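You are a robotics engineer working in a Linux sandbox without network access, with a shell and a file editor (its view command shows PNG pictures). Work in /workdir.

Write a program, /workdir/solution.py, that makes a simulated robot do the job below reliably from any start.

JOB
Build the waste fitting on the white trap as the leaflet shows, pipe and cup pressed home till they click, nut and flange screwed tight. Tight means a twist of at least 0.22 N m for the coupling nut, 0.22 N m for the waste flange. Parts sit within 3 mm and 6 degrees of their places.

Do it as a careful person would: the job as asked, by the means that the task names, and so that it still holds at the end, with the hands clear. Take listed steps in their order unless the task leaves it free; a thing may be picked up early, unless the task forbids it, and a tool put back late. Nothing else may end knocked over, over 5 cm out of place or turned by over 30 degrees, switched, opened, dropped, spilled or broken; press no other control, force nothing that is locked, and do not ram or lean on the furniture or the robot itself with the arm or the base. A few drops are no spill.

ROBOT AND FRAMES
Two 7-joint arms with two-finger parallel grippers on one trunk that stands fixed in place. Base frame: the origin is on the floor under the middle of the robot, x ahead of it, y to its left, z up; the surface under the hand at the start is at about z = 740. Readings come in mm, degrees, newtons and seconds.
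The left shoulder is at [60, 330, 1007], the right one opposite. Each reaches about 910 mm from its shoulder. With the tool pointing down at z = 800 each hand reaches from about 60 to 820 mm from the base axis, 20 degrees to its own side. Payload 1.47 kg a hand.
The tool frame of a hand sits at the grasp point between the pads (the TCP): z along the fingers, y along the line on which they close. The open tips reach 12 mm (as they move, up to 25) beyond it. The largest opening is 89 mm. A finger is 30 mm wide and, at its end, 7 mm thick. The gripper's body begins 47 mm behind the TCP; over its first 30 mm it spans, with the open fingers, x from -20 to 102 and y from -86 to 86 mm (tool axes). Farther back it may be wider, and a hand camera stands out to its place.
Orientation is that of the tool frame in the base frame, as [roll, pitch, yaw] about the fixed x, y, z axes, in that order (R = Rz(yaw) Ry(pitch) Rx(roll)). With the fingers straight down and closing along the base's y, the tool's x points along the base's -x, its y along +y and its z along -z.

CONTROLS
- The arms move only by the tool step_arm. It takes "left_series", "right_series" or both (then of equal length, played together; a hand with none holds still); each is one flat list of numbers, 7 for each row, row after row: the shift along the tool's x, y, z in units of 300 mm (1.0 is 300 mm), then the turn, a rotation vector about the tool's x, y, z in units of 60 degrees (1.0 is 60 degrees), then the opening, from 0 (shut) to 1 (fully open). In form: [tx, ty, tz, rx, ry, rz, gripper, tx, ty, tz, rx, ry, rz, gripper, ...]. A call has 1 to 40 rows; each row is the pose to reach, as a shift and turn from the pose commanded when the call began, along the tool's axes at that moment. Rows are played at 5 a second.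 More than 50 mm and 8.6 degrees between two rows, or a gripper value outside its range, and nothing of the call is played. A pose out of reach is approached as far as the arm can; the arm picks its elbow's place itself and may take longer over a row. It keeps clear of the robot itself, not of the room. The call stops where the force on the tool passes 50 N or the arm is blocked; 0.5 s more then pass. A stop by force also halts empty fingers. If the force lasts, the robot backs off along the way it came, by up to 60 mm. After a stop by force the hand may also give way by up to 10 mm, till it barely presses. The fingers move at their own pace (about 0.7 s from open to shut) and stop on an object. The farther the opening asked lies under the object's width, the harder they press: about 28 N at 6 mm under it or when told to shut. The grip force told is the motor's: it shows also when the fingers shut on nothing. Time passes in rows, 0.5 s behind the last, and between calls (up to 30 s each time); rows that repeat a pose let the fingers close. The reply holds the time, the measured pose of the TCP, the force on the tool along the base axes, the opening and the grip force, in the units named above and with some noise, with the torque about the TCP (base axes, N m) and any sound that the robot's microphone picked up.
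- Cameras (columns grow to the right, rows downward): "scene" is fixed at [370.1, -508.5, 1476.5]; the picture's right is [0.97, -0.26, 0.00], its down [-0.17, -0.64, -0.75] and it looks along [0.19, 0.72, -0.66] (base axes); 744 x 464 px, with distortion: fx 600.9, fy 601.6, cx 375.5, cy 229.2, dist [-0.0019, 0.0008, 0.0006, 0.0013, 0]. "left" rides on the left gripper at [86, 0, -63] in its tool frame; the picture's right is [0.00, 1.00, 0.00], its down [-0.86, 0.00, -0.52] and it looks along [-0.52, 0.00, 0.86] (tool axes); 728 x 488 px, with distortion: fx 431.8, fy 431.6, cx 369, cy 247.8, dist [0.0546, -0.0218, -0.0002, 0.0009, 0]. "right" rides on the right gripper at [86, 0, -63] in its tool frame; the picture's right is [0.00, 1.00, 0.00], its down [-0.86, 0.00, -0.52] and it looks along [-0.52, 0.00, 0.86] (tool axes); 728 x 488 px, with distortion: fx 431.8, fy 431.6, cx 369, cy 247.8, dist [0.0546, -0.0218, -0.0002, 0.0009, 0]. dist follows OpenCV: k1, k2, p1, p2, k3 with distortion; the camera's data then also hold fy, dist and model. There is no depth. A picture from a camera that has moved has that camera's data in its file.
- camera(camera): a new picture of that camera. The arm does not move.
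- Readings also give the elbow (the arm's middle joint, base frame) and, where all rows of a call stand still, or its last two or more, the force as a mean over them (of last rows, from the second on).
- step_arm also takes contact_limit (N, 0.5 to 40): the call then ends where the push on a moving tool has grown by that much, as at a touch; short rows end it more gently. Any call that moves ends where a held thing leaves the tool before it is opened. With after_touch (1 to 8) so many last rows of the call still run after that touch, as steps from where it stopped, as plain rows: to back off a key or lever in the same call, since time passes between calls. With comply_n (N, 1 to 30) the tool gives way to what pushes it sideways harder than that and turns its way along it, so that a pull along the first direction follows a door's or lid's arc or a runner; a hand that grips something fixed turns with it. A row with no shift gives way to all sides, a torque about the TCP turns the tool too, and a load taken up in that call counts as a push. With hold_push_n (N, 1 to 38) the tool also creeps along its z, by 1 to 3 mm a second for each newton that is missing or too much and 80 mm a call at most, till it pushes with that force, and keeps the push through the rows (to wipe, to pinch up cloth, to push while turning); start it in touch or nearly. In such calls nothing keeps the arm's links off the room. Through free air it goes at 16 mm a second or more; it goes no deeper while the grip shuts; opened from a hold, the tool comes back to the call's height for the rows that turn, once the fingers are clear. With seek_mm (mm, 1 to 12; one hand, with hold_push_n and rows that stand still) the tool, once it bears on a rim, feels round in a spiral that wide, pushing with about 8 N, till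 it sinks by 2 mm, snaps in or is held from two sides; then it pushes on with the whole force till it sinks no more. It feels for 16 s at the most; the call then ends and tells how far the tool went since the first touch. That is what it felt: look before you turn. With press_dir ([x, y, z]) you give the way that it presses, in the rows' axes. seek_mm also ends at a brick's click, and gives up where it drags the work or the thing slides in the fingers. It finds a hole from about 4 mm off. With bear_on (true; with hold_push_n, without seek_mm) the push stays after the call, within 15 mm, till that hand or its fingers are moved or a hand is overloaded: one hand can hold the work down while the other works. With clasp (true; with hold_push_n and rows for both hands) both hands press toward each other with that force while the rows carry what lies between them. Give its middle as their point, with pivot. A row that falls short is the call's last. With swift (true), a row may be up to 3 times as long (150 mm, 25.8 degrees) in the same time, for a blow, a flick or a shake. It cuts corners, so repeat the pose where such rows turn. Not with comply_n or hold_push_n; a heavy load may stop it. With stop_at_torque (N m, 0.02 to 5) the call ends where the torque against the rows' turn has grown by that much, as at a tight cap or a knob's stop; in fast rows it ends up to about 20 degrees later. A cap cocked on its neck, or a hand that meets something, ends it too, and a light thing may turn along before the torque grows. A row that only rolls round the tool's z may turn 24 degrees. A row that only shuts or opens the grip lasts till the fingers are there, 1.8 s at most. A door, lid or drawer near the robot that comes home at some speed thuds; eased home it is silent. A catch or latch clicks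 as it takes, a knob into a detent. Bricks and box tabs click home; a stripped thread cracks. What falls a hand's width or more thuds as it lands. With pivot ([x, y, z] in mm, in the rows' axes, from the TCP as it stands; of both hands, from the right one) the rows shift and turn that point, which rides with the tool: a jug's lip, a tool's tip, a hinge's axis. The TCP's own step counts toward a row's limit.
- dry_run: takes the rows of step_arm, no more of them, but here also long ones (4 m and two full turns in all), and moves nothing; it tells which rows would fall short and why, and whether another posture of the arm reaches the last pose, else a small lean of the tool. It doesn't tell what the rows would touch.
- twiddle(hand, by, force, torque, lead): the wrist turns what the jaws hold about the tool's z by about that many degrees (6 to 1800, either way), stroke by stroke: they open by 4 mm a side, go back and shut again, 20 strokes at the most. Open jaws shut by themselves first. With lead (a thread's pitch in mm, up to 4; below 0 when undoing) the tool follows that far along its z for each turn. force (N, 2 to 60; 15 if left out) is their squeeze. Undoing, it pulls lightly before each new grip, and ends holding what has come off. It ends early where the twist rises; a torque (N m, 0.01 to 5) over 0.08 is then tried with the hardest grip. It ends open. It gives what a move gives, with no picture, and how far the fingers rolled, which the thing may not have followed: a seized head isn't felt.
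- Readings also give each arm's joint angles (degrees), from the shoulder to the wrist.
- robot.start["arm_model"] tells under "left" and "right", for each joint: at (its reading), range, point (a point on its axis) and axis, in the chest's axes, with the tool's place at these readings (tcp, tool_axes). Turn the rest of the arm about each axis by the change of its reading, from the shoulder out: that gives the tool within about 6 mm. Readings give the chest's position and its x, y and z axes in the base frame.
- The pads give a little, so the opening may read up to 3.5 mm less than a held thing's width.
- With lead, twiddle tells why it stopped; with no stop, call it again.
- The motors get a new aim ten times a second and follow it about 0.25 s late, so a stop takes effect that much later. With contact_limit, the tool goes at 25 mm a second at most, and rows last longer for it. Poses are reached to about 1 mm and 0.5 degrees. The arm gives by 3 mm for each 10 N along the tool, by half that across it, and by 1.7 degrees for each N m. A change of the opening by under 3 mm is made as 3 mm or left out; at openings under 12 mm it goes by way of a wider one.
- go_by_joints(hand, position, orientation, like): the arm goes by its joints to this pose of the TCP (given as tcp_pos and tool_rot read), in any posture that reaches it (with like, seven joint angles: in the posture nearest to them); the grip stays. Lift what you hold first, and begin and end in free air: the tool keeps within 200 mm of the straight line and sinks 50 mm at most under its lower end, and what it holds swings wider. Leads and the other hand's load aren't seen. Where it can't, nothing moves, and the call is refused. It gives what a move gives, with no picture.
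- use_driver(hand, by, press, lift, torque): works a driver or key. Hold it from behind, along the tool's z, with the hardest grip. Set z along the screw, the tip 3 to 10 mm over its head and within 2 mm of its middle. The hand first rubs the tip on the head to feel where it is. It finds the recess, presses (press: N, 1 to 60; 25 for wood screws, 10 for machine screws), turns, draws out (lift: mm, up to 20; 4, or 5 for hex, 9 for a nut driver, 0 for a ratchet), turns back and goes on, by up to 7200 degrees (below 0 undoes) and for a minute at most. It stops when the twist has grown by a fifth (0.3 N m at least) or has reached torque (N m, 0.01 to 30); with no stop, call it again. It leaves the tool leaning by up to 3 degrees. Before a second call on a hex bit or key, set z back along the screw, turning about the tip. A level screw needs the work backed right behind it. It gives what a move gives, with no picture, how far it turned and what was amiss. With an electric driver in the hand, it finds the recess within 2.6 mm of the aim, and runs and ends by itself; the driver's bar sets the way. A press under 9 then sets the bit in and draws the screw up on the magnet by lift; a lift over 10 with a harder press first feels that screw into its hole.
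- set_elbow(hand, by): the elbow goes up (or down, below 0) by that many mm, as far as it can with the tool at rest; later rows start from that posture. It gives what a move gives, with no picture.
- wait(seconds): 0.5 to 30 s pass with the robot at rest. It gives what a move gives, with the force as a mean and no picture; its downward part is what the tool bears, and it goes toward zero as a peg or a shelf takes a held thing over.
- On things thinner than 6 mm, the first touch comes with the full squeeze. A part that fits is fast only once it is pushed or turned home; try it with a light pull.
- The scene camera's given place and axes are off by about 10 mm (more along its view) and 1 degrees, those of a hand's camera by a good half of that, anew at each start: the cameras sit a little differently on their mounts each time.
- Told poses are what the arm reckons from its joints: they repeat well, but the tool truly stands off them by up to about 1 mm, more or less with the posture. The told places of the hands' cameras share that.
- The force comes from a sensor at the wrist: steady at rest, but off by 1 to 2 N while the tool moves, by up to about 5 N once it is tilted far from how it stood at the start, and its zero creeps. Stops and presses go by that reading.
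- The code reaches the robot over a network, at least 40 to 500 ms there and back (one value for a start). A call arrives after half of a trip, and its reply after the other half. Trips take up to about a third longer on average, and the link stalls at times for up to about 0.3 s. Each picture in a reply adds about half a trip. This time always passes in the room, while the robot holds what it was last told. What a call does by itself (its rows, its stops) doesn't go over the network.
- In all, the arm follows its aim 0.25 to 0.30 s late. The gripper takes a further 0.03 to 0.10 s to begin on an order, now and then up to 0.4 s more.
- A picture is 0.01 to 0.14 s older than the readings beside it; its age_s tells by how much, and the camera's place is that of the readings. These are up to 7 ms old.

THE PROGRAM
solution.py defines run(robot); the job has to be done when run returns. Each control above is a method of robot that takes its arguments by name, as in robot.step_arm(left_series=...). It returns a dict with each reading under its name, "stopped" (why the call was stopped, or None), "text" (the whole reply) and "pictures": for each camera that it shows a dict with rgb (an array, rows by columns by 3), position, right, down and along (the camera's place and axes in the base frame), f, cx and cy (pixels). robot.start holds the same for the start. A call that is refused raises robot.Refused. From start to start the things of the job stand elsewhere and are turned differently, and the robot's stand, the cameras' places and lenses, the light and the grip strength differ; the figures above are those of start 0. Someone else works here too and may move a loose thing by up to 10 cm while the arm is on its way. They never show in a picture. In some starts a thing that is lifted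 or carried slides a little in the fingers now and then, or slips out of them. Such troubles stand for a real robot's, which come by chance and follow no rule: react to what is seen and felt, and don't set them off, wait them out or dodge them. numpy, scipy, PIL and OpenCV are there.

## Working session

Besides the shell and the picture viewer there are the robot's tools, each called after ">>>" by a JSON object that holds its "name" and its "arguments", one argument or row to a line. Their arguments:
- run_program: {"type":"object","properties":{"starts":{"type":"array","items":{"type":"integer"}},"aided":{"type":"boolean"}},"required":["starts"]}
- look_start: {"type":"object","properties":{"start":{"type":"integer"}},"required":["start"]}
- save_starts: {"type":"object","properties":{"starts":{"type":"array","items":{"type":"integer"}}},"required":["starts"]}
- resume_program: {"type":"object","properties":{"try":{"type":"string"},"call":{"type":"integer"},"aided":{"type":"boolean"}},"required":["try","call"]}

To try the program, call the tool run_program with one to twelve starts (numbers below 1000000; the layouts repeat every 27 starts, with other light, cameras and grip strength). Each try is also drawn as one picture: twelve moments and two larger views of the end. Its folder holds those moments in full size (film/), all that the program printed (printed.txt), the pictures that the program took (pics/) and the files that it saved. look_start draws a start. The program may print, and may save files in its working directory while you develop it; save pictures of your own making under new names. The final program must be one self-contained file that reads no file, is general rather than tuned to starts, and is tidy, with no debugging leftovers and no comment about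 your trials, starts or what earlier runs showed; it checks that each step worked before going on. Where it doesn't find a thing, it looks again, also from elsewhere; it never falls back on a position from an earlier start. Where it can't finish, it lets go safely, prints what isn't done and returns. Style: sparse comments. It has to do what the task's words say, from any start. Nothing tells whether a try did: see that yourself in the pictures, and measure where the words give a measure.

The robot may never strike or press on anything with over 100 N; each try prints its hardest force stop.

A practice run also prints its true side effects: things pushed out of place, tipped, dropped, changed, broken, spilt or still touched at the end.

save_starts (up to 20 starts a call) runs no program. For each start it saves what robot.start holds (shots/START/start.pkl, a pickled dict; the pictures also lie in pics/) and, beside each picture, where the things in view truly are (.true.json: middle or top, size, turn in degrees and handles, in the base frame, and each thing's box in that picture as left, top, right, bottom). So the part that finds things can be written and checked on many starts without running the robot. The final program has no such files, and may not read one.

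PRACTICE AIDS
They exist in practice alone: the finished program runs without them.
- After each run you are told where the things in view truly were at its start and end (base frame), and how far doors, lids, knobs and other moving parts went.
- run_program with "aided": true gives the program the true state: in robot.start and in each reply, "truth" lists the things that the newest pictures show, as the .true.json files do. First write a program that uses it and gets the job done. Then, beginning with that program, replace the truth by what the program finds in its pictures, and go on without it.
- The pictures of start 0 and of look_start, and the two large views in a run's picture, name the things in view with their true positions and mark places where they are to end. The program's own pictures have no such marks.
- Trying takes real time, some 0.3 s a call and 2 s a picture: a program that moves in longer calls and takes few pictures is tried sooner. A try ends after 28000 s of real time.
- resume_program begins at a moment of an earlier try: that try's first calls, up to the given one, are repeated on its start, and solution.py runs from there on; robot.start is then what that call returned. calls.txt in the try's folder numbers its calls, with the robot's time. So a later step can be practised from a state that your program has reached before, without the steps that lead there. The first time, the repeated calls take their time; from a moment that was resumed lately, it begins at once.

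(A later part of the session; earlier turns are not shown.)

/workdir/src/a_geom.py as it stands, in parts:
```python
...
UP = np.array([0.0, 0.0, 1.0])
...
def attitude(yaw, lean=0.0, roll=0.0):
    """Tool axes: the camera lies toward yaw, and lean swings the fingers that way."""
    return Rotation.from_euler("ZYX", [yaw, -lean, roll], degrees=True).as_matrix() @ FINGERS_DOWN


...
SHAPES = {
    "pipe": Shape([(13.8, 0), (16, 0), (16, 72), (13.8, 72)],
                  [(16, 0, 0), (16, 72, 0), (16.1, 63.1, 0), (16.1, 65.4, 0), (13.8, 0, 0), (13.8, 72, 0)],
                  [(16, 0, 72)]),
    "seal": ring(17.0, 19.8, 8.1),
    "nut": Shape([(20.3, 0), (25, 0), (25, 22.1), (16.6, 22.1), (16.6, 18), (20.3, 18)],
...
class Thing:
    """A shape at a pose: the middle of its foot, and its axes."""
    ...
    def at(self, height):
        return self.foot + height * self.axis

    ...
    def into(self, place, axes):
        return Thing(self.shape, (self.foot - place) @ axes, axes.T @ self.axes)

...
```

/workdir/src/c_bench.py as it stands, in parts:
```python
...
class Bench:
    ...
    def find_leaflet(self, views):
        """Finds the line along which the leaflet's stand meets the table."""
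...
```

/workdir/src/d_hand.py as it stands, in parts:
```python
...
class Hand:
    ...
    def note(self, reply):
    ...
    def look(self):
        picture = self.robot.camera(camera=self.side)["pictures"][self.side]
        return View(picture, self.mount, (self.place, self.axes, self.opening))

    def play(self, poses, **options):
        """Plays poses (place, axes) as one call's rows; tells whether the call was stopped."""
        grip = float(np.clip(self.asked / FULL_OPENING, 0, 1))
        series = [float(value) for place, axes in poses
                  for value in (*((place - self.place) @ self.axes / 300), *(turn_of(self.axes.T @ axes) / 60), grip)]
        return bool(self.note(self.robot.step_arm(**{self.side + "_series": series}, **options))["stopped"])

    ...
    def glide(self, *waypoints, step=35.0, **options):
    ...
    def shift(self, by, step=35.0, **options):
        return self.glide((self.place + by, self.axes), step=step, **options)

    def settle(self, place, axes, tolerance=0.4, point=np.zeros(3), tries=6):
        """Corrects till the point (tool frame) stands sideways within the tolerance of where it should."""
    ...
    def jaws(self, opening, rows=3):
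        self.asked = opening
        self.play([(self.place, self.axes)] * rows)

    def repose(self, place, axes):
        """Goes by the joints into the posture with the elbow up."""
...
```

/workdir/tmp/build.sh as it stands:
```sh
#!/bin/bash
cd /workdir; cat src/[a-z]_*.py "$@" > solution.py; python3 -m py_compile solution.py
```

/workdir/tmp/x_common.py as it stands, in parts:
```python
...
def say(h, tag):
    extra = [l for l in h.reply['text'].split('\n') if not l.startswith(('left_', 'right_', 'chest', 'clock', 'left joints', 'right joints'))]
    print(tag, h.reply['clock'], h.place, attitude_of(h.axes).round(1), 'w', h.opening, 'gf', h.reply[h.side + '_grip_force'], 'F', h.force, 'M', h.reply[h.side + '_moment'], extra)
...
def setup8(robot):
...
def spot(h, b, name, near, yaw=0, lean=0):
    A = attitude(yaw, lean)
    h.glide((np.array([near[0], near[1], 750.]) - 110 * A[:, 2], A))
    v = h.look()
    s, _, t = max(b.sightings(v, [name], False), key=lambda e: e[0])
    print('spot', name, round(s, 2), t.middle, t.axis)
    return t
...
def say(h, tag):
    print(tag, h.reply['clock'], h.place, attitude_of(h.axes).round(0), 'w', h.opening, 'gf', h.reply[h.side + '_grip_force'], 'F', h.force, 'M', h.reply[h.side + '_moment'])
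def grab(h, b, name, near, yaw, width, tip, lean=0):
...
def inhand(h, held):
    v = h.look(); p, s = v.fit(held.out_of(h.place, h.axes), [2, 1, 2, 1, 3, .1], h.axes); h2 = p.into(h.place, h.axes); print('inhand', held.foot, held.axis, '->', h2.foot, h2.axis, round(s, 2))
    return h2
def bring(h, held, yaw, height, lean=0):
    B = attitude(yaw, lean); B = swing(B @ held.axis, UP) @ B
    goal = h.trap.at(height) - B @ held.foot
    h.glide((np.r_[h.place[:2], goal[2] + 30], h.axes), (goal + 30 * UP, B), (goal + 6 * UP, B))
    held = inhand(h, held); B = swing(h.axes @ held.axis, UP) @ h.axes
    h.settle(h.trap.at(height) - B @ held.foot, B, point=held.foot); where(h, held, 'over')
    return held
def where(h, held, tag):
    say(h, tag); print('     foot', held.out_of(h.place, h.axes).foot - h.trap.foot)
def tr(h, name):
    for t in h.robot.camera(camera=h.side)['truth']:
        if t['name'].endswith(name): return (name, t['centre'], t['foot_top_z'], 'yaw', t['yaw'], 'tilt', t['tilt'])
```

>>> {"name": "resume_program", "arguments": {
  "try": "runs/019_start8",
  "call": 95,
  "aided": true
}}

```text
start 8: the program ran to its end; ended at 164 s after 12 calls; force stops 0; side effects: none; picture: runs/021_start8/film.png
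truly, at the start (base frame, mm): pipe seal middle [680.0, -43.0, 744.0], turned -177.0 degrees; waste gasket middle [401.0, -64.0, 744.0], turned 22.0 degrees; basin plug middle [478.0, 103.0, 755.0], turned 108.0 degrees; tail pipe middle [668.0, 343.0, 756.0], turned 76.0 degrees; coupling nut middle [572.0, 280.0, 751.0], turned 167.0 degrees; waste cup middle [368.0, 38.0, 762.0], turned -33.0 degrees; waste flange middle [795.0, -257.0, 754.0], turned -97.0 degrees; leaflet middle [887.0, 98.0, 873.0], turned -93.0 degrees
truly, at the end (base frame, mm): pipe seal middle [600.0, 51.0, 880.0], turned -106.0 degrees; waste gasket middle [401.0, -64.0, 744.0], turned 22.0 degrees; basin plug middle [478.0, 103.0, 755.0], turned 108.0 degrees; tail pipe middle [600.0, 50.0, 842.0], turned 58.0 degrees; coupling nut middle [572.0, 280.0, 751.0], turned 167.0 degrees; waste cup middle [368.0, 38.0, 762.0], turned -33.0 degrees; waste flange middle [795.0, -257.0, 754.0], turned -97.0 degrees; leaflet middle [887.0, 98.0, 873.0], turned -93.0 degrees
  >> 153.3 ['stopped in row 7 (right hand): the force on the tool changed by as much as was asked']
  >> 153.3 ['stopped in row 7 (right hand): the force on the tool changed by as much as was asked']
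  >> 155.4 ['stopped in row 8 (right hand): the force on the tool changed by as much as was asked']
down 155.4 [600.5  36.7 904.6] [-0.  0. -0.] w 11.9 gf 28.0 F [-0.2  0.1  0.4] M [0.02, -0.02, 0.01]
     foot [  0.6    0.43 136.72]
('seal', [601.0, 50.0, 880.0], [876.0, 885.0], 'yaw', -107.0, 'tilt', 1)
open 157.2 [600.6  35.2 904.7] [-0.  0. -1.] w 15.7 gf 0.0 F [ 1.  -2.   0.4] M [-0.01, -0.04, -0.03]
('seal', [601.0, 51.0, 880.0], [876.0, 885.0], 'yaw', -107.0, 'tilt', 0)
open 158.6 [599.8  36.1 904.6] [-0.  0. -0.] w 19.7 gf 0.3 F [-0.1 -0.2  0.2] M [0.05, -0.01, -0.01]
('seal', [600.0, 51.0, 880.0], [876.0, 885.0], 'yaw', -106.0, 'tilt', 2)
open 160.3 [600.   36.4 904.6] [-0.  0. -1.] w 23.5 gf 0.0 F [-0.1  0.   0.1] M [0.02, 0.0, 0.0]
('seal', [600.0, 51.0, 880.0], [876.0, 885.0], 'yaw', -106.0, 'tilt', 2)
open 161.9 [600.   36.4 904.6] [-0.  0. -1.] w 28.4 gf 0.0 F [ 0.  -0.1  0.1] M [0.02, 0.02, 0.0]
('seal', [600.0, 51.0, 880.0], [876.0, 885.0], 'yaw', -106.0, 'tilt', 2)
('seal', [600.0, 51.0, 880.0], [876.0, 885.0], 'yaw', -106.0, 'tilt', 2)
```

```bash
cd /workdir && python3 - <<'E'
import cv2,glob,numpy as np
fs=sorted(glob.glob('runs/021_start8/pics/*right.png'))[-6:]
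ims=[cv2.resize(cv2.convertScaleAbs(cv2.imread(f)[240:488,200:450],alpha=1.5),None,fx=1,fy=1) for f in fs]
cv2.imwrite('tmp/m.png',np.hstack(ims))
E
```

```text
(no output)
```

View /workdir/tmp/m.png

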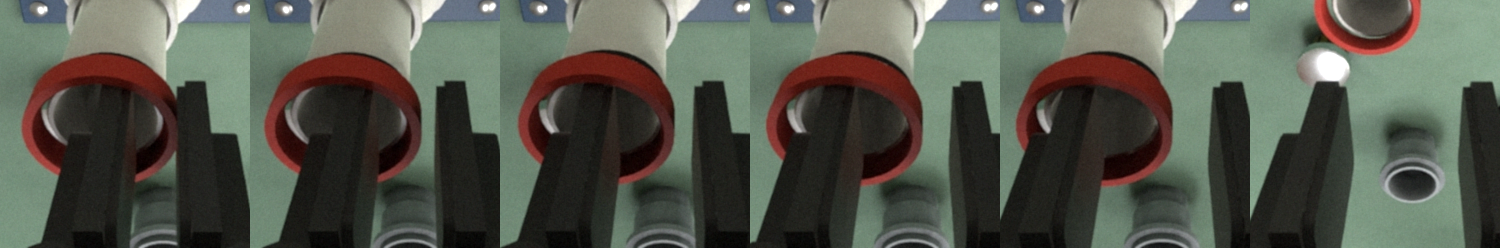

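```bash
cd /workdir && tail -2 runs/021_start8/calls.txt; cat > tmp/x3.py <<'E'
def run(robot):
    L, R, b = setup8(robot); A = attitude(0)
    R.jaws(34); top = R.trap.at(145 + 25 + 4)
    R.glide((top, A)); R.settle(top, A); say(R, 'over')
    for i in range(8):
        R.shift(-2 * UP, step=1); say(R, 'push'); print(tr(R, 'seal'))
        if R.force[2] > 15: return
    R.shift(-40 * UP, step=2, contact_limit=5); say(R, 'push'); print(tr(R, 'seal'))
E
tmp/build.sh tmp/x_common.py tmp/x3.py
```

```text
106 163.6 s step_arm
107 163.8 s camera
```

>>> {"name": "resume_program", "arguments": {
  "try": "runs/021_start8",
  "call": 107,
  "aided": true
}}

```text
start 8: the program ran to its end; ended at 180 s after 21 calls; force stops 0; side effects: wa seal is still touched; picture: runs/022_start8/film.png
truly, at the start (base frame, mm): pipe seal middle [680.0, -43.0, 744.0], turned -177.0 degrees; waste gasket middle [401.0, -64.0, 744.0], turned 22.0 degrees; basin plug middle [478.0, 103.0, 755.0], turned 108.0 degrees; tail pipe middle [668.0, 343.0, 756.0], turned 76.0 degrees; coupling nut middle [572.0, 280.0, 751.0], turned 167.0 degrees; waste cup middle [368.0, 38.0, 762.0], turned -33.0 degrees; waste flange middle [795.0, -257.0, 754.0], turned -97.0 degrees; leaflet middle [887.0, 98.0, 873.0], turned -93.0 degrees
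truly, at the end (base frame, mm): pipe seal middle [600.0, 50.0, 874.0], turned -105.0 degrees; waste gasket middle [401.0, -64.0, 744.0], turned 22.0 degrees; basin plug middle [478.0, 103.0, 755.0], turned 108.0 degrees; tail pipe middle [600.0, 50.0, 842.0], turned 58.0 degrees; coupling nut middle [572.0, 280.0, 751.0], turned 167.0 degrees; waste cup middle [368.0, 38.0, 762.0], turned -33.0 degrees; waste flange middle [795.0, -257.0, 754.0], turned -97.0 degrees; leaflet middle [887.0, 98.0, 873.0], turned -93.0 degrees
  >> 163.8 ['taken']
  >> 163.8 ['taken']
over 167.2 [599.3  50.3 914.1] [ 0. -0.  0.] w 34.3 gf 0.1 F [0.2 0.1 0. ] M [0.0, 0.05, 0.0]
push 168.3 [599.3  50.3 911.6] [ 0. -0.  0.] w 34.3 gf 0.1 F [-0.1 -0.2 -0.1] M [0.04, -0.01, 0.0]
('seal', [600.0, 51.0, 880.0], [876.0, 885.0], 'yaw', -106.0, 'tilt', 2)
push 169.5 [599.6  50.4 910. ] [ 0. -0.  0.] w 34.3 gf 0.0 F [ 0.2 -0.1  0.1] M [0.02, 0.03, 0.0]
('seal', [600.0, 51.0, 880.0], [876.0, 885.0], 'yaw', -106.0, 'tilt', 2)
push 170.8 [599.8  50.7 909.1] [ 0. -0.  0.] w 34.3 gf 0.1 F [ 0.  -0.2  2.6] M [-0.03, 0.06, -0.01]
('seal', [600.0, 51.0, 880.0], [876.0, 885.0], 'yaw', -106.0, 'tilt', 1)
push 172.1 [599.8  50.5 908.4] [ 0. -0.  0.] w 34.8 gf 0.8 F [-0.7 -0.9  4.2] M [-0.11, 0.08, -0.01]
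('seal', [601.0, 51.0, 880.0], [876.0, 885.0], 'yaw', -105.0, 'tilt', 1)
push 173.3 [600.2  50.3 908. ] [ 0. -0.  0.] w 34.8 gf 1.2 F [-1.8 -1.6  6.7] M [-0.1, 0.05, -0.02]
('seal', [601.0, 51.0, 880.0], [874.0, 885.0], 'yaw', -105.0, 'tilt', 3)
push 174.6 [600.9  50.  906.6] [0. 0. 0.] w 34.8 gf 1.6 F [ 0.1 -1.5  6.5] M [-0.08, 0.02, 0.01]
('seal', [601.0, 50.0, 877.0], [869.0, 886.0], 'yaw', -105.0, 'tilt', 11)
push 175.9 [600.6  49.9 905.5] [0. 0. 0.] w 34.8 gf 1.6 F [-1.1 -2.2  8.5] M [-0.08, 0.11, 0.0]
('seal', [601.0, 50.0, 877.0], [869.0, 885.0], 'yaw', -105.0, 'tilt', 9)
push 177.7 [600.8  49.7 904. ] [0. 0. 0.] w 34.8 gf 1.7 F [-1.3 -2.9  9.4] M [-0.05, 0.15, -0.01]
('seal', [601.0, 50.0, 875.0], [867.0, 884.0], 'yaw', -105.0, 'tilt', 10)
  >> 179.4 ['stopped in row 4 (right hand): the force on the tool changed by as much as was asked']
push 179.4 [600.5  49.9 902.6] [0. 0. 0.] w 34.3 gf 0.2 F [-0.3 -1.1  1.8] M [0.0, 0.04, 0.0]
('seal', [600.0, 50.0, 874.0], [865.0, 882.0], 'yaw', -105.0, 'tilt', 11)
```

```bash
cd /workdir && cat > tmp/x3.py <<'E'
def run(robot):
    L, R, b = setup8(robot); home = R.place.copy()
    R.jaws(38.6); say(R, 'shut'); held = Thing(SHAPES['seal'], np.r_[home[:2], 740]).into(R.place, R.axes)
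    R.shift(60 * UP, step=10); say(R, 'up'); held = inhand(R, held)
    held = bring(R, held, 0, 141)
    for i in range(8):
        R.shift(-2 * UP, step=1); where(R, held, 'push'); print(tr(R, 'seal'))
        if R.force[2] > 15: return
    R.shift(-40 * UP, step=2, contact_limit=5); say(R, 'push'); print(tr(R, 'seal'))
E
tmp/build.sh tmp/x_common.py tmp/x3.py
```

```text
(no output)
```

>>> {"name": "resume_program", "arguments": {
  "try": "runs/015_start8",
  "call": 76,
  "aided": true
}}

```text
start 8: the program ran to its end; ended at 156 s after 26 calls; force stops 0; side effects: none; picture: runs/023_start8/film.png
truly, at the start (base frame, mm): pipe seal middle [680.0, -43.0, 744.0], turned -177.0 degrees; waste gasket middle [401.0, -64.0, 744.0], turned 22.0 degrees; basin plug middle [478.0, 103.0, 755.0], turned 108.0 degrees; tail pipe middle [668.0, 343.0, 756.0], turned 76.0 degrees; coupling nut middle [572.0, 280.0, 751.0], turned 167.0 degrees; waste cup middle [368.0, 38.0, 762.0], turned -33.0 degrees; waste flange middle [795.0, -257.0, 754.0], turned -97.0 degrees; leaflet middle [887.0, 98.0, 873.0], turned -93.0 degrees
truly, at the end (base frame, mm): pipe seal middle [600.0, 51.0, 881.0], turned -108.0 degrees; waste gasket middle [401.0, -64.0, 744.0], turned 22.0 degrees; basin plug middle [478.0, 103.0, 755.0], turned 108.0 degrees; tail pipe middle [600.0, 50.0, 842.0], turned 58.0 degrees; coupling nut middle [572.0, 280.0, 751.0], turned 167.0 degrees; waste cup middle [368.0, 38.0, 762.0], turned -33.0 degrees; waste flange middle [795.0, -257.0, 754.0], turned -97.0 degrees; leaflet middle [887.0, 98.0, 873.0], turned -93.0 degrees
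shut 132.4 [679.1 -42.2 766.7] [-70.  -0.  -0.] w 39.2 gf 1.0 F [0.  0.1 0.4] M [-0.01, 0.0, -0.01]
up 134.3 [678.6 -42.  826.4] [-70.  -0.  -0.] w 39.2 gf 0.9 F [ 0.3 -0.3  0.3] M [0.06, 0.07, 0.0]
inhand [ 0.09 -0.09 26.7 ] [-0.  0. -1.] -> [ 0.05  0.05 26.39] [ 0.01  0.   -1.  ] 0.8
inhand [ 0.05  0.05 26.39] [ 0.01  0.   -1.  ] -> [ 0.21 -0.03 26.58] [ 0.01  0.   -1.  ] 0.82
over 140.9 [598.8  50.7 907.7] [-0.  1. -0.] w 39.2 gf 0.9 F [-0.1  0.  -0.1] M [0.01, -0.01, 0.0]
     foot [ -0.22   0.28 141.18]
push 142.0 [598.7  50.6 905.4] [-0.  1. -0.] w 39.2 gf 0.8 F [-0.2  0.1  0.1] M [-0.01, -0.01, 0.0]
     foot [ -0.32   0.18 138.88]
('seal', [600.0, 50.0, 883.0], [879.0, 887.0], 'yaw', -108.0, 'tilt', 1)
push 143.3 [598.8  50.8 903.4] [-0.  1. -0.] w 39.2 gf 0.6 F [-0.3  0.   0.6] M [0.02, -0.03, 0.0]
     foot [ -0.22   0.38 136.88]
('seal', [600.0, 51.0, 881.0], [876.0, 885.0], 'yaw', -108.0, 'tilt', 1)
push 144.6 [599.1  50.9 902.2] [-0.  1. -0.] w 39.2 gf 1.1 F [ 0.  -0.3  1.9] M [0.03, -0.01, 0.01]
     foot [  0.12   0.53 135.68]
('seal', [600.0, 51.0, 881.0], [876.0, 885.0], 'yaw', -108.0, 'tilt', 1)
push 145.9 [599.3  50.7 900.1] [-0.  1. -0.] w 39.2 gf 0.7 F [ 0.1 -0.4  1.5] M [0.06, 0.0, 0.0]
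     foot [  0.28   0.28 133.58]
('seal', [600.0, 51.0, 881.0], [876.0, 885.0], 'yaw', -108.0, 'tilt', 1)
push 147.2 [599.1  51.  897.4] [-0.  1. -0.] w 39.2 gf 0.6 F [ 0.1 -0.1  0.5] M [0.04, 0.02, 0.0]
     foot [  0.08   0.58 130.88]
('seal', [600.0, 51.0, 881.0], [876.0, 885.0], 'yaw', -108.0, 'tilt', 1)
push 148.6 [599.4  50.8 895.9] [-0.  1. -0.] w 39.2 gf 0.1 F [ 0.1 -0.2  1.5] M [0.02, 0.0, 0.0]
     foot [  0.38   0.38 129.38]
('seal', [600.0, 51.0, 881.0], [876.0, 885.0], 'yaw', -108.0, 'tilt', 1)
push 149.8 [599.3  50.6 893.7] [-0.  1. -0.] w 39.2 gf 1.0 F [0.3 0.3 0.3] M [0.03, -0.02, 0.0]
     foot [  0.28   0.18 127.18]
('seal', [600.0, 51.0, 881.0], [876.0, 885.0], 'yaw', -108.0, 'tilt', 1)
push 151.1 [599.2  50.7 891.8] [-0.  1. -0.] w 39.2 gf 0.1 F [ 0.  -0.2  0.9] M [0.05, -0.02, 0.01]
     foot [  0.18   0.28 125.28]
('seal', [600.0, 51.0, 881.0], [876.0, 885.0], 'yaw', -108.0, 'tilt', 1)
  >> 156.2 ['stopped in row 20 (right hand): the force on the tool changed by as much as was asked']
push 156.2 [599.3  50.6 855.5] [-0.  1. -0.] w 39.2 gf 0.5 F [-0.3 -0.9  0.7] M [0.03, 0.06, 0.0]
('seal', [600.0, 51.0, 881.0], [876.0, 885.0], 'yaw', -108.0, 'tilt', 1)
```

```bash
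cd /workdir && tail -2 runs/022_start8/calls.txt; cat > tmp/x3.py <<'E'
def run(robot):
    L, R, b = setup8(robot); A = attitude(0)
    for i in range(16):
        R.play([(R.place - k * UP, R.axes) for k in (1, 2, 3, 4)], comply_n=1); say(R, 'push'); print(tr(R, 'seal'))
        if R.force[2] > 25: return
E
tmp/build.sh tmp/x_common.py tmp/x3.py
```

```text
127 179.4 s step_arm
128 179.6 s camera
```

>>> {"name": "resume_program", "arguments": {
  "try": "runs/022_start8",
  "call": 128,
  "aided": true
}}

```text
start 8: the program ran to its end; ended at 207 s after 32 calls; force stops 0; side effects: wa pipe is still touched; wa seal is still touched; picture: runs/024_start8/film.png
truly, at the start (base frame, mm): pipe seal middle [680.0, -43.0, 744.0], turned -177.0 degrees; waste gasket middle [401.0, -64.0, 744.0], turned 22.0 degrees; basin plug middle [478.0, 103.0, 755.0], turned 108.0 degrees; tail pipe middle [668.0, 343.0, 756.0], turned 76.0 degrees; coupling nut middle [572.0, 280.0, 751.0], turned 167.0 degrees; waste cup middle [368.0, 38.0, 762.0], turned -33.0 degrees; waste flange middle [795.0, -257.0, 754.0], turned -97.0 degrees; leaflet middle [887.0, 98.0, 873.0], turned -93.0 degrees
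truly, at the end (base frame, mm): pipe seal middle [600.0, 49.0, 836.0], turned -105.0 degrees; waste gasket middle [401.0, -64.0, 744.0], turned 22.0 degrees; basin plug middle [478.0, 103.0, 755.0], turned 108.0 degrees; tail pipe middle [600.0, 50.0, 842.0], turned 58.0 degrees; coupling nut middle [572.0, 280.0, 751.0], turned 167.0 degrees; waste cup middle [368.0, 38.0, 762.0], turned -33.0 degrees; waste flange middle [795.0, -257.0, 754.0], turned -97.0 degrees; leaflet middle [887.0, 98.0, 873.0], turned -93.0 degrees
.0, 0.08, -0.02]
('seal', [600.0, 50.0, 872.0], [866.0, 879.0], 'yaw', -105.0, 'tilt', 6)
push 185.1 [599.   52.1 900. ] [ 0. -1. -1.] w 34.8 gf 2.6 F [-0.9  0.4 11.2] M [-0.06, 0.08, 0.0]
('seal', [600.0, 50.0, 872.0], [866.0, 878.0], 'yaw', -105.0, 'tilt', 5)
push 186.8 [599.4  51.9 899.2] [ 0. -1. -1.] w 35.6 gf 3.5 F [-0.8 -0.7 15. ] M [-0.16, 0.09, 0.0]
('seal', [600.0, 50.0, 872.0], [866.0, 877.0], 'yaw', -105.0, 'tilt', 4)
push 188.4 [598.6  51.8 891. ] [ 0. -2. -2.] w 34.8 gf 2.1 F [1.7 2.  9.8] M [0.06, -0.08, 0.02]
('seal', [600.0, 49.0, 863.0], [858.0, 868.0], 'yaw', -105.0, 'tilt', 2)
push 190.1 [598.8  51.8 886.1] [ 0. -1. -1.] w 34.8 gf 2.1 F [-0.9 -0.8  9.1] M [0.01, -0.05, 0.01]
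('seal', [600.0, 50.0, 858.0], [854.0, 863.0], 'yaw', -105.0, 'tilt', 1)
push 191.8 [598.9  52.  882.4] [ 0. -1. -1.] w 34.8 gf 2.5 F [-0.5 -0.6  9.4] M [-0.03, 0.03, 0.0]
('seal', [600.0, 50.0, 855.0], [850.0, 859.0], 'yaw', -105.0, 'tilt', 1)
push 193.5 [598.9  51.6 878. ] [ 0. -1. -1.] w 34.8 gf 2.4 F [0.8 0.6 9. ] M [-0.02, 0.0, 0.01]
('seal', [600.0, 49.0, 850.0], [846.0, 854.0], 'yaw', -105.0, 'tilt', 1)
push 195.1 [599.2  51.6 874.3] [ 0. -1. -1.] w 34.8 gf 2.2 F [-0.3 -0.4  9.8] M [-0.02, -0.01, -0.01]
('seal', [600.0, 50.0, 846.0], [842.0, 851.0], 'yaw', -105.0, 'tilt', 1)
push 196.8 [599.   51.8 870.8] [ 0. -1. -1.] w 34.8 gf 2.1 F [-0.4 -0.1 10.3] M [-0.01, 0.03, 0.0]
('seal', [600.0, 50.0, 843.0], [838.0, 847.0], 'yaw', -105.0, 'tilt', 1)
push 198.5 [599.1  51.8 866. ] [ 0. -1. -2.] w 34.8 gf 2.2 F [-0.2 -0.1 10.4] M [0.02, 0.0, 0.0]
('seal', [600.0, 49.0, 838.0], [833.0, 843.0], 'yaw', -105.0, 'tilt', 2)
push 200.2 [599.1  51.6 864. ] [ 1. -1. -1.] w 34.8 gf 1.6 F [-1.5 -1.  12.6] M [0.02, 0.01, 0.0]
('seal', [600.0, 49.0, 836.0], [832.0, 841.0], 'yaw', -105.0, 'tilt', 1)
push 201.8 [599.1  51.8 863.6] [ 0. -1. -2.] w 35.1 gf 3.8 F [-0.5 -0.8 15.6] M [0.04, -0.02, 0.0]
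('seal', [600.0, 49.0, 836.0], [832.0, 840.0], 'yaw', -105.0, 'tilt', 0)
push 203.5 [599.1  51.8 863.3] [ 0. -2. -2.] w 35.9 gf 4.9 F [-1.6 -0.3 19.9] M [0.0, -0.07, -0.04]
('seal', [600.0, 49.0, 836.0], [832.0, 840.0], 'yaw', -105.0, 'tilt', 0)
push 205.2 [599.4  51.7 862.9] [ 0. -2. -3.] w 35.9 gf 5.2 F [-0.3  0.8 24.5] M [-0.19, -0.13, -0.01]
('seal', [600.0, 49.0, 836.0], [832.0, 840.0], 'yaw', -105.0, 'tilt', 0)
push 206.9 [599.5  52.  862.9] [ 0. -2. -3.] w 36.5 gf 6.2 F [-0.3  0.  28.5] M [-0.18, -0.15, 0.01]
('seal', [600.0, 49.0, 836.0], [832.0, 840.0], 'yaw', -105.0, 'tilt', 0)
```

```bash
cd /workdir
tail -2 runs/024_start8/calls.txt; cat > tmp/x3.py <<'E'
def run(robot):
    L, R, b = setup8(robot)
    R.asked = 40; R.shift(20 * UP, step=4); R.shift(70 * UP)
    R.asked = 88.8; R.glide((np.array([250, -550, 1000.]), attitude(-60)))
    L.repose(np.array([480, 330, 950.]), attitude(0))
    held = grab(L, b, 'nut', (572, 280), 0, 0, 4)
    held = bring(L, held, 30, 141)
    L.shift(-70 * UP, step=1.5, contact_limit=3); where(L, held, 'down'); print(tr(L, 'nut'))
    for i in range(3):
        r = L.note(robot.twiddle(hand='left', by=1080, force=20, torque=0.3, lead=2.0)); say(L, 'twiddle'); print(r['text'][-700:]); print(r['stopped'], [k for k in r if not k.startswith(('left', 'right', 'chest'))]); print(tr(L, 'nut'))
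        break
E
tmp/build.sh tmp/x_common.py tmp/x3.py
```

```text
159 206.9 s step_arm
160 207.0 s camera
```

>>> {"name": "resume_program", "arguments": {
  "try": "runs/024_start8",
  "call": 156,
  "aided": true
}}

```text
start 8: the program ran to its end; ended at 315 s after 29 calls; force stops 0; side effects: none; picture: runs/025_start8/film.png
truly, at the start (base frame, mm): pipe seal middle [680.0, -43.0, 744.0], turned -177.0 degrees; waste gasket middle [401.0, -64.0, 744.0], turned 22.0 degrees; basin plug middle [478.0, 103.0, 755.0], turned 108.0 degrees; tail pipe middle [668.0, 343.0, 756.0], turned 76.0 degrees; coupling nut middle [572.0, 280.0, 751.0], turned 167.0 degrees; waste cup middle [368.0, 38.0, 762.0], turned -33.0 degrees; waste flange middle [795.0, -257.0, 754.0], turned -97.0 degrees; leaflet middle [887.0, 98.0, 873.0], turned -93.0 degrees
truly, at the end (base frame, mm): pipe seal middle [600.0, 49.0, 836.0], turned -105.0 degrees; waste gasket middle [401.0, -64.0, 744.0], turned 22.0 degrees; basin plug middle [478.0, 103.0, 755.0], turned 108.0 degrees; tail pipe middle [600.0, 50.0, 842.0], turned 58.0 degrees; coupling nut middle [600.0, 50.0, 833.0], turned -164.0 degrees; waste flange middle [795.0, -257.0, 754.0], turned -97.0 degrees; leaflet middle [887.0, 98.0, 873.0], turned -93.0 degrees
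  >> 203.6 ['taken']
  >> 203.6 ['taken']
spot nut 0.68 [571.82 280.42 750.91] [0. 0. 1.]
at 223.4 [572.4 280.2 767.3] [ 0. -0. -0.] w 64.5 gf 0.1 F [-0.1  0.2  0.2] M [-0.04, -0.01, -0.01]
shut 224.9 [572.4 280.2 767.4] [ 0. -0. -0.] w 50.0 gf 28.6 F [-0.1  0.3  0.3] M [-0.03, -0.02, -0.01]
lifted 226.3 [571.7 280.3 827.5] [ 0. -0. -0.] w 50.0 gf 27.7 F [-0.1  0.1  0.2] M [-0.03, -0.02, 0.0]
inhand [-0.62 -0.26 27.54] [ 0.  0. -1.] -> [-0.29  0.03 26.7 ] [ 0.  0. -1.] 0.67
inhand [-0.29  0.03 26.7 ] [ 0.  0. -1.] -> [-0.16 -0.16 27.04] [ 0.  0. -1.] 0.71
over 235.2 [600.1  49.9 908.9] [30.  0. -0.] w 50.0 gf 27.3 F [-0.3  0.1  0. ] M [-0.03, -0.05, -0.01]
     foot [ -0.06  -0.3  141.56]
  >> 243.2 ['stopped in row 37 (left hand): the force on the tool changed by as much as was asked']
down 243.2 [600.2  50.1 857.1] [30. -0. -0.] w 50.0 gf 28.1 F [ 0.1 -0.1  0.7] M [-0.03, 0.0, 0.0]
     foot [ 0.   -0.13 89.76]
('nut', [600.0, 50.0, 840.0], [829.0, 851.0], 'yaw', -163.0, 'tilt', 0)
  >> 315.1 ['fingers rolled: 1033.0', 'strokes: 8', 'stopped: the twist at the wrist rose to the torque asked for']
twiddle 315.1 [600.1  50.6 850.3] [-94.   1.  -0.] w 73.7 gf 0.0 F [-0.3  0.1  0.7] M [-0.02, -0.06, -0.02]
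t_moment: [-0.02, -0.06, -0.02]
left_grip_width: 73.7
left_grip_force: 0.0
left_joint angles: [10.0, 35.1, 21.6, 90.4, -13.5, 57.1, -58.5]
left_elbow: [262.0, 274.8, 1219.0]
right_tcp_pos: [250.0, -549.5, 998.1]
right_tool_rot: [180.0, 0.1, -60.2]
right_contact_force: [-0.1, -0.3, 0.3]
right_mean force: [0.07, -0.25, 0.15]
right_moment: [0.05, 0.0, 0.0]
right_grip_width: 88.8
right_grip_force: 0.1
right_joint angles: [-18.9, -41.2, -23.7, 143.8, -15.8, 75.5, 27.1]
right_elbow: [-94.9, -299.0, 1259.3]
chest position: [-0.1, 0.2, 1007.0]
chest axes: [[1.0, 0.0, 0.0], [0.0, 1.0, 0.0], [0.0, 0.0, 1.0]]
fingers rolled: 1033.0
strokes: 8
stopped: the twist at the wrist rose to the torque asked for
the twist at the wrist rose to the torque asked for ['stopped', 'text', 'clock', 'fingers rolled', 'strokes', 'truth', 'pictures']
('nut', [600.0, 50.0, 833.0], [822.0, 844.0], 'yaw', -164.0, 'tilt', 0)
```

```bash
cd /workdir
tail -2 runs/025_start8/calls.txt; cat > tmp/x3.py <<'E'
def run(robot):
    L, R, b = setup8(robot)
    L.shift(90 * UP); L.look(); L.repose(np.array([400, 100, 940.]), attitude(-120))
    held = grab(L, b, 'cup', (368, 38), -120, 0, 22)
    held = bring(L, held, -30, 141)
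    L.shift(-70 * UP, step=1.5, contact_limit=3); where(L, held, 'down'); print(tr(L, 'cup'))
    L.jaws(70); print(tr(L, 'cup')); L.shift(50 * UP); print(tr(L, 'cup'))
    L.jaws(38); A = attitude(-30); top = L.trap.at(138 + 45 + 24 + 2)
    L.glide((top, A)); L.settle(top, A); L.shift(-30 * UP, step=1.5, contact_limit=3); say(L, 'touch')
    for f in (10, 20, 30, 38):
        L.play([(L.place, L.axes)] * 8, hold_push_n=f, comply_n=1); say(L, 'press'); print(tr(L, 'cup'))
        if 'snap' in L.reply['text']: break
    L.shift(40 * UP, step=10); print(tr(L, 'cup'))
E
tmp/build.sh tmp/x_common.py tmp/x3.py
```

```text
184 315.1 s twiddle
185 315.2 s camera
```

>>> {"name": "resume_program", "arguments": {
  "try": "runs/025_start8",
  "call": 185,
  "aided": true
}}

```text
start 8: the program ran to its end; ended at 360 s after 38 calls; force stops 0; side effects: none; picture: runs/026_start8/film.png
truly, at the start (base frame, mm): pipe seal middle [680.0, -43.0, 744.0], turned -177.0 degrees; waste gasket middle [401.0, -64.0, 744.0], turned 22.0 degrees; basin plug middle [478.0, 103.0, 755.0], turned 108.0 degrees; tail pipe middle [668.0, 343.0, 756.0], turned 76.0 degrees; coupling nut middle [572.0, 280.0, 751.0], turned 167.0 degrees; waste cup middle [368.0, 38.0, 762.0], turned -33.0 degrees; waste flange middle [795.0, -257.0, 754.0], turned -97.0 degrees; leaflet middle [887.0, 98.0, 873.0], turned -93.0 degrees
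truly, at the end (base frame, mm): waste gasket middle [401.0, -64.0, 744.0], turned 22.0 degrees; tail pipe middle [600.0, 50.0, 842.0], turned 58.0 degrees; coupling nut middle [600.0, 50.0, 833.0], turned -164.0 degrees; waste cup middle [600.0, 50.0, 886.0], turned 58.0 degrees; waste flange middle [795.0, -257.0, 754.0], turned -97.0 degrees; leaflet middle [887.0, 98.0, 873.0], turned -93.0 degrees
  >> 315.2 ['taken']
  >> 315.2 ['taken']
spot cup 0.78 [368.16  38.31 763.16] [ 0. -0.  1.]
at 326.6 [368.5  38.2 784.9] [-120.   -0.    0.] w 69.7 gf 0.1 F [-0.1  0.3  0.5] M [-0.06, -0.01, -0.01]
shut 328.0 [368.7  37.9 785. ] [-120.   -0.    0.] w 54.3 gf 28.2 F [-0.6  0.6  2.9] M [-0.04, -0.06, -0.01]
lifted 329.5 [368.8  38.7 844.3] [-120.   -0.    0.] w 54.3 gf 28.1 F [-0.3  0.3  0.1] M [-0.05, -0.05, -0.02]
inhand [-0.1   0.85 44.39] [ 0. -0. -1.] -> [ 0.13 -0.13 44.17] [-0. -0. -1.] 0.65
inhand [ 0.13 -0.13 44.17] [-0. -0. -1.] -> [ 0.19  0.03 44.48] [ 0. -0. -1.] 0.7
over 335.9 [600.   50.4 926. ] [-30.  -0.   0.] w 54.3 gf 27.5 F [-0.2  0.1  0.4] M [-0.03, -0.04, 0.0]
     foot [  0.02   0.11 141.22]
  >> 339.3 ['stopped in row 13 (left hand): the force on the tool changed by as much as was asked']
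down 339.3 [600.5  49.9 909.4] [-30.  -0.   0.] w 54.3 gf 27.5 F [-0.5 -0.2  1. ] M [0.05, -0.05, -0.01]
     foot [  0.52  -0.39 124.62]
('cup', [600.0, 50.0, 887.0], [864.0, 910.0], 'yaw', 57.0, 'tilt', 0)
('cup', [600.0, 50.0, 887.0], [864.0, 909.0], 'yaw', 58.0, 'tilt', 0)
('cup', [600.0, 50.0, 887.0], [864.0, 909.0], 'yaw', 58.0, 'tilt', 0)
  >> 351.4 ['stopped in row 12 (left hand): the force on the tool changed by as much as was asked']
touch 351.4 [599.6  50.5 933.7] [-30.   0.  -0.] w 38.3 gf 0.1 F [-0.3  0.   0.7] M [0.0, -0.03, -0.01]
press 353.6 [599.5  50.4 933.4] [-30.   1.   0.] w 38.3 gf 0.8 F [-1.6  0.7  9.9] M [-0.01, -0.01, -0.01]
('cup', [601.0, 50.0, 887.0], [864.0, 909.0], 'yaw', 58.0, 'tilt', 0)
press 356.1 [599.8  50.2 933.6] [-30.   1.  -0.] w 34.8 gf 3.0 F [-2.2  1.1 20.7] M [0.0, 0.06, -0.01]
('cup', [600.0, 50.0, 887.0], [864.0, 909.0], 'yaw', 58.0, 'tilt', 0)
  >> 358.5 ['heard: snap']
press 358.5 [599.5  50.5 932.2] [-30.   0.  -0.] w 35.9 gf 5.6 F [-1.3  1.  30.1] M [-0.04, 0.01, -0.03]
('cup', [600.0, 50.0, 886.0], [863.0, 908.0], 'yaw', 58.0, 'tilt', 0)
  >> 360.1 ['stopped in row 4 (left hand): the held thing left the tool; the commanded pose is now the measured one']
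('cup', [600.0, 50.0, 886.0], [863.0, 908.0], 'yaw', 58.0, 'tilt', 0)
```

```bash
cd /workdir
tail -2 runs/026_start8/calls.txt; cat > tmp/x3.py <<'E'
def run(robot):
    L, R, b = setup8(robot)
    L.shift(60 * UP); L.asked = 88.8; L.glide((np.array([400, 420, 1000.]), attitude(0)))
    R.repose(np.array([420, -200, 950.]), attitude(-90))
    t = spot(R, b, 'gasket', (401, -64), -90); A = attitude(-90); R.asked = 22
    goal = t.at(3 + 25) + 23.3 * A[:, 1]
    R.glide((goal + 12 * UP, A)); R.settle(goal + 12 * UP, A); R.glide((goal, A), step=2, contact_limit=3); say(R, 'down')
    R.jaws(0); say(R, 'shut'); held = t.into(R.place, R.axes)
    R.shift(60 * UP, step=15); say(R, 'up'); held = inhand(R, held)
    held = bring(R, held, 0, 171)
    R.shift(-12 * UP, step=1, contact_limit=4); where(R, held, 'down'); print(tr(R, 'gasket'))
    for w in (16, 24):
        R.jaws(w); say(R, 'open'); print(tr(R, 'gasket'))
    R.shift(40 * UP, step=15); print(tr(R, 'gasket'))
    R.jaws(47.5); A = attitude(0); top = R.trap.at(178 + 24 + 2)
    R.glide((top, A)); R.settle(top, A); R.shift(-30 * UP, step=1.5, contact_limit=3); say(R, 'touch')
    for f in (10, 20):
        R.play([(R.place, R.axes)] * 8, hold_push_n=f, comply_n=1); say(R, 'press'); print(tr(R, 'gasket'))
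    R.shift(40 * UP, step=10); R.shift(40 * UP); print(tr(R, 'gasket'))
E
tmp/build.sh tmp/x_common.py tmp/x3.py
```

```text
222 360.1 s step_arm
223 360.3 s camera
```

>>> {"name": "resume_program", "arguments": {
  "try": "runs/026_start8",
  "call": 223,
  "aided": true
}}

```text
start 8: the program ran to its end; ended at 406 s after 36 calls; force stops 0; side effects: none; picture: runs/027_start8/film.png
truly, at the start (base frame, mm): pipe seal middle [680.0, -43.0, 744.0], turned -177.0 degrees; waste gasket middle [401.0, -64.0, 744.0], turned 22.0 degrees; basin plug middle [478.0, 103.0, 755.0], turned 108.0 degrees; tail pipe middle [668.0, 343.0, 756.0], turned 76.0 degrees; coupling nut middle [572.0, 280.0, 751.0], turned 167.0 degrees; waste cup middle [368.0, 38.0, 762.0], turned -33.0 degrees; waste flange middle [795.0, -257.0, 754.0], turned -97.0 degrees; leaflet middle [887.0, 98.0, 873.0], turned -93.0 degrees
truly, at the end (base frame, mm): waste gasket middle [600.0, 50.0, 908.0], turned 112.0 degrees; basin plug middle [478.0, 103.0, 755.0], turned 108.0 degrees; tail pipe middle [600.0, 50.0, 842.0], turned 58.0 degrees; coupling nut middle [600.0, 50.0, 833.0], turned -164.0 degrees; waste cup middle [600.0, 50.0, 886.0], turned 58.0 degrees; waste flange middle [795.0, -257.0, 754.0], turned -97.0 degrees; leaflet middle [887.0, 98.0, 873.0], turned -93.0 degrees
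  >> 360.3 ['taken']
  >> 360.3 ['taken']
spot gasket 0.82 [400.25 -63.52 744.47] [-0. -0.  1.]
down 373.0 [377.8 -64.3 767.9] [-90.  -0.   0.] w 21.6 gf 0.1 F [ 0.2  0.1 -0.1] M [0.0, 0.04, 0.0]
shut 374.6 [377.6 -64.3 767.9] [-90.  -0.   0.] w 9.2 gf 27.9 F [-0.1 -0.2  0. ] M [0.05, 0.0, 0.0]
up 376.1 [376.6 -63.9 827.9] [-90.   0.  -0.] w 9.2 gf 28.0 F [ 0.1  0.  -0.3] M [0.02, 0.04, -0.01]
inhand [ -0.73 -22.66  27.93] [-0.  0. -1.] -> [ -0.82 -23.31  27.8 ] [ 0.01  0.   -1.  ] 0.61
inhand [ -0.82 -23.31  27.8 ] [ 0.01  0.   -1.  ] -> [ -0.46 -23.17  27.55] [-0.  0. -1.] 0.67
over 386.4 [599.2  27.2 938. ] [-0. -0. -0.] w 9.2 gf 28.0 F [ 0.2 -0.4 -0.1] M [0.07, 0.04, -0.01]
     foot [ -0.69  -0.12 170.39]
  >> 388.6 ['stopped in row 8 (right hand): the force on the tool changed by as much as was asked']
down 388.6 [599.7  27.5 934.5] [-0. -0. -0.] w 9.2 gf 28.1 F [ 0.8  0.  -0.1] M [0.1, 0.05, -0.01]
     foot [ -0.19   0.22 166.93]
('gasket', [600.0, 50.0, 911.0], [906.0, 916.0], 'yaw', 111.0, 'tilt', 0)
open 390.2 [599.6  27.5 934.5] [-0. -0. -0.] w 15.9 gf 0.0 F [ 0.3 -0.1  0. ] M [0.05, 0.06, -0.01]
('gasket', [600.0, 50.0, 911.0], [906.0, 916.0], 'yaw', 111.0, 'tilt', 0)
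open 391.9 [599.6  27.5 934.5] [-0. -0. -0.] w 24.0 gf 0.1 F [ 0.4  0.  -0.1] M [0.03, 0.08, -0.01]
('gasket', [600.0, 50.0, 911.0], [906.0, 916.0], 'yaw', 111.0, 'tilt', 0)
('gasket', [600.0, 50.0, 911.0], [906.0, 916.0], 'yaw', 111.0, 'tilt', 0)
  >> 398.4 ['stopped in row 7 (right hand): the force on the tool changed by as much as was asked']
touch 398.4 [599.9  50.  938.3] [-0.  0.  0.] w 47.2 gf 0.1 F [0.3 0.2 0.7] M [0.03, 0.06, -0.01]
press 400.7 [599.9  50.2 935.4] [-0.  0.  0.] w 48.1 gf 1.3 F [-1.8 -1.1  9.4] M [0.0, 0.11, -0.01]
('gasket', [601.0, 50.0, 908.0], [903.0, 913.0], 'yaw', 111.0, 'tilt', 1)
press 403.1 [600.   50.4 934.4] [-0.  1. -0.] w 48.9 gf 5.2 F [ 0.4 -0.5 18.5] M [0.07, 0.09, 0.0]
('gasket', [600.0, 50.0, 908.0], [903.0, 912.0], 'yaw', 111.0, 'tilt', 0)
  >> 404.6 ['stopped in row 4 (right hand): the held thing left the tool; the commanded pose is now the measured one']
('gasket', [600.0, 50.0, 908.0], [903.0, 912.0], 'yaw', 112.0, 'tilt', 0)
```

```bash
cd /workdir
tail -2 runs/027_start8/calls.txt; cat > tmp/x3.py <<'E'
def run(robot):
    L, R, b = setup8(robot); b.find_leaflet([])
    R.asked = 88.8; R.glide((np.array([600, -200, 1000.]), attitude(0, 12)))
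    held = grab(R, b, 'flange', (795, -257), 0, 0, 10, 12)
    held = bring(R, held, 30, 175, 12)
    R.shift(-40 * UP, step=1.5, contact_limit=3); where(R, held, 'down'); print(tr(R, 'flange'))
    R.jaws(75); print(tr(R, 'flange')); R.shift(40 * UP); print(tr(R, 'flange'))
    A = attitude(60); top = R.trap.at(172 + 22)
    R.glide((top + 30 * UP, A), (top, A)); R.settle(top, A); say(R, 'at')
    r = R.note(robot.twiddle(hand='right', by=1440, force=20, torque=0.3, lead=2.0)); say(R, 'twiddle'); print(tr(R, 'flange'), tr(R, 'cup'), tr(R, 'gasket'))
E
tmp/build.sh tmp/x_common.py tmp/x3.py
```

```text
258 406.0 s step_arm
259 406.2 s camera
```

>>> {"name": "resume_program", "arguments": {
  "try": "runs/027_start8",
  "call": 259,
  "aided": true
}}

```text
start 8: the program ran to its end; ended at 511 s after 29 calls; force stops 0; side effects: none; picture: runs/028_start8/film.png
truly, at the start (base frame, mm): pipe seal middle [680.0, -43.0, 744.0], turned -177.0 degrees; waste gasket middle [401.0, -64.0, 744.0], turned 22.0 degrees; basin plug middle [478.0, 103.0, 755.0], turned 108.0 degrees; tail pipe middle [668.0, 343.0, 756.0], turned 76.0 degrees; coupling nut middle [572.0, 280.0, 751.0], turned 167.0 degrees; waste cup middle [368.0, 38.0, 762.0], turned -33.0 degrees; waste flange middle [795.0, -257.0, 754.0], turned -97.0 degrees; leaflet middle [887.0, 98.0, 873.0], turned -93.0 degrees
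truly, at the end (base frame, mm): waste gasket middle [600.0, 50.0, 908.0], turned 112.0 degrees; basin plug middle [478.0, 103.0, 755.0], turned 108.0 degrees; tail pipe middle [600.0, 50.0, 842.0], turned 58.0 degrees; coupling nut middle [600.0, 50.0, 833.0], turned -164.0 degrees; waste cup middle [600.0, 50.0, 886.0], turned 58.0 degrees; waste flange middle [600.0, 50.0, 906.0], turned -75.0 degrees; leaflet middle [887.0, 98.0, 873.0], turned -93.0 degrees
  >> 406.2 ['taken']
  >> 406.2 ['taken']
spot flange 0.78 [ 793.93 -256.81  753.61] [-0. -0.  1.]
at 416.8 [ 789.7 -256.5  770.2] [ 0. 12. -0.] w 72.9 gf 0.1 F [ 0.5 -0.3 -0.3] M [0.06, 0.09, 0.01]
shut 418.4 [ 789.8 -256.7  770.5] [ 0. 12. -0.] w 58.3 gf 27.1 F [ 0.5 -0.5 -0.2] M [0.07, 0.09, 0.02]
lifted 419.9 [ 789.3 -257.4  829.5] [-0. 12. -0.] w 58.3 gf 27.6 F [ 0.5 -0.7 -0.9] M [0.12, 0.09, 0.01]
inhand [-2.32 -0.05 31.13] [ 0.21  0.01 -0.98] -> [-1.71 -0.4  30.66] [ 0.2   0.01 -0.98] 0.71
inhand [-1.71 -0.4  30.66] [ 0.2   0.01 -0.98] -> [-0.98 -0.36 29.84] [ 0.2   0.01 -0.98] 0.69
over 430.0 [595.   47.8 945.4] [30. 11. -0.] w 58.3 gf 27.8 F [ 0.8 -0.4 -0.9] M [0.07, 0.14, 0.01]
     foot [ -0.36   0.01 176.  ]
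  >> 433.1 ['stopped in row 12 (right hand): the force on the tool changed by as much as was asked']
down 433.1 [595.6  47.7 928.6] [30. 11. -0.] w 58.3 gf 27.9 F [ 0.7 -0.9  0.1] M [0.12, 0.11, 0.02]
     foot [  0.24  -0.09 159.2 ]
('flange', [600.0, 50.0, 912.0], [898.0, 926.0], 'yaw', -67.0, 'tilt', 0)
('flange', [600.0, 50.0, 912.0], [898.0, 926.0], 'yaw', -67.0, 'tilt', 0)
('flange', [600.0, 50.0, 912.0], [898.0, 926.0], 'yaw', -67.0, 'tilt', 0)
at 438.6 [599.4  50.4 933.5] [60. -0. -0.] w 75.6 gf 0.1 F [-0.4 -0.1 -0.4] M [0.05, -0.02, 0.0]
  >> 510.3 ['fingers rolled: 1039.0', 'strokes: 8', 'stopped: the twist at the wrist rose to the torque asked for']
twiddle 510.3 [599.7  50.3 929.2] [-74.  -0.  -0.] w 73.2 gf 0.0 F [ 0.2 -0.4 -0.1] M [0.08, 0.05, 0.0]
('flange', [600.0, 50.0, 906.0], [892.0, 920.0], 'yaw', -75.0, 'tilt', 0) ('cup', [600.0, 50.0, 886.0], [863.0, 908.0], 'yaw', 58.0, 'tilt', 0) ('gasket', [600.0, 50.0, 908.0], [903.0, 912.0], 'yaw', 112.0, 'tilt', 0)
```

```bash
cd /workdir
tail -2 runs/028_start8/calls.txt; cat > tmp/x3.py <<'E'
def run(robot):
    L, R, b = setup8(robot)
    R.shift(60 * UP); R.look(); R.asked = 88.8; R.glide((np.array([250, -550, 1000.]), attitude(-60)))
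    L.repose(np.array([450, 200, 950.]), attitude(90))
    held = grab(L, b, 'plug', (478, 103), 120, 0, 20)
    held = bring(L, held, -30, 183)
    L.shift(-40 * UP, step=1.5, contact_limit=3); where(L, held, 'down'); print(tr(L, 'plug'))
    L.jaws(55); print(tr(L, 'plug')); L.shift(40 * UP); print(tr(L, 'plug'))
    L.jaws(14); A = attitude(-30); top = L.trap.at(195 + 25)
    L.glide((top, A)); L.settle(top, A); L.shift(-30 * UP, step=1.5, contact_limit=3); say(L, 'touch')
    for f in (10, 20):
        L.play([(L.place, L.axes)] * 8, hold_push_n=f, comply_n=1); say(L, 'press'); print(tr(L, 'plug'))
    L.shift(40 * UP, step=10); L.shift(40 * UP); print(tr(L, 'plug'))
E
tmp/build.sh tmp/x_common.py tmp/x3.py
```

```text
287 510.6 s camera
288 510.9 s camera
```

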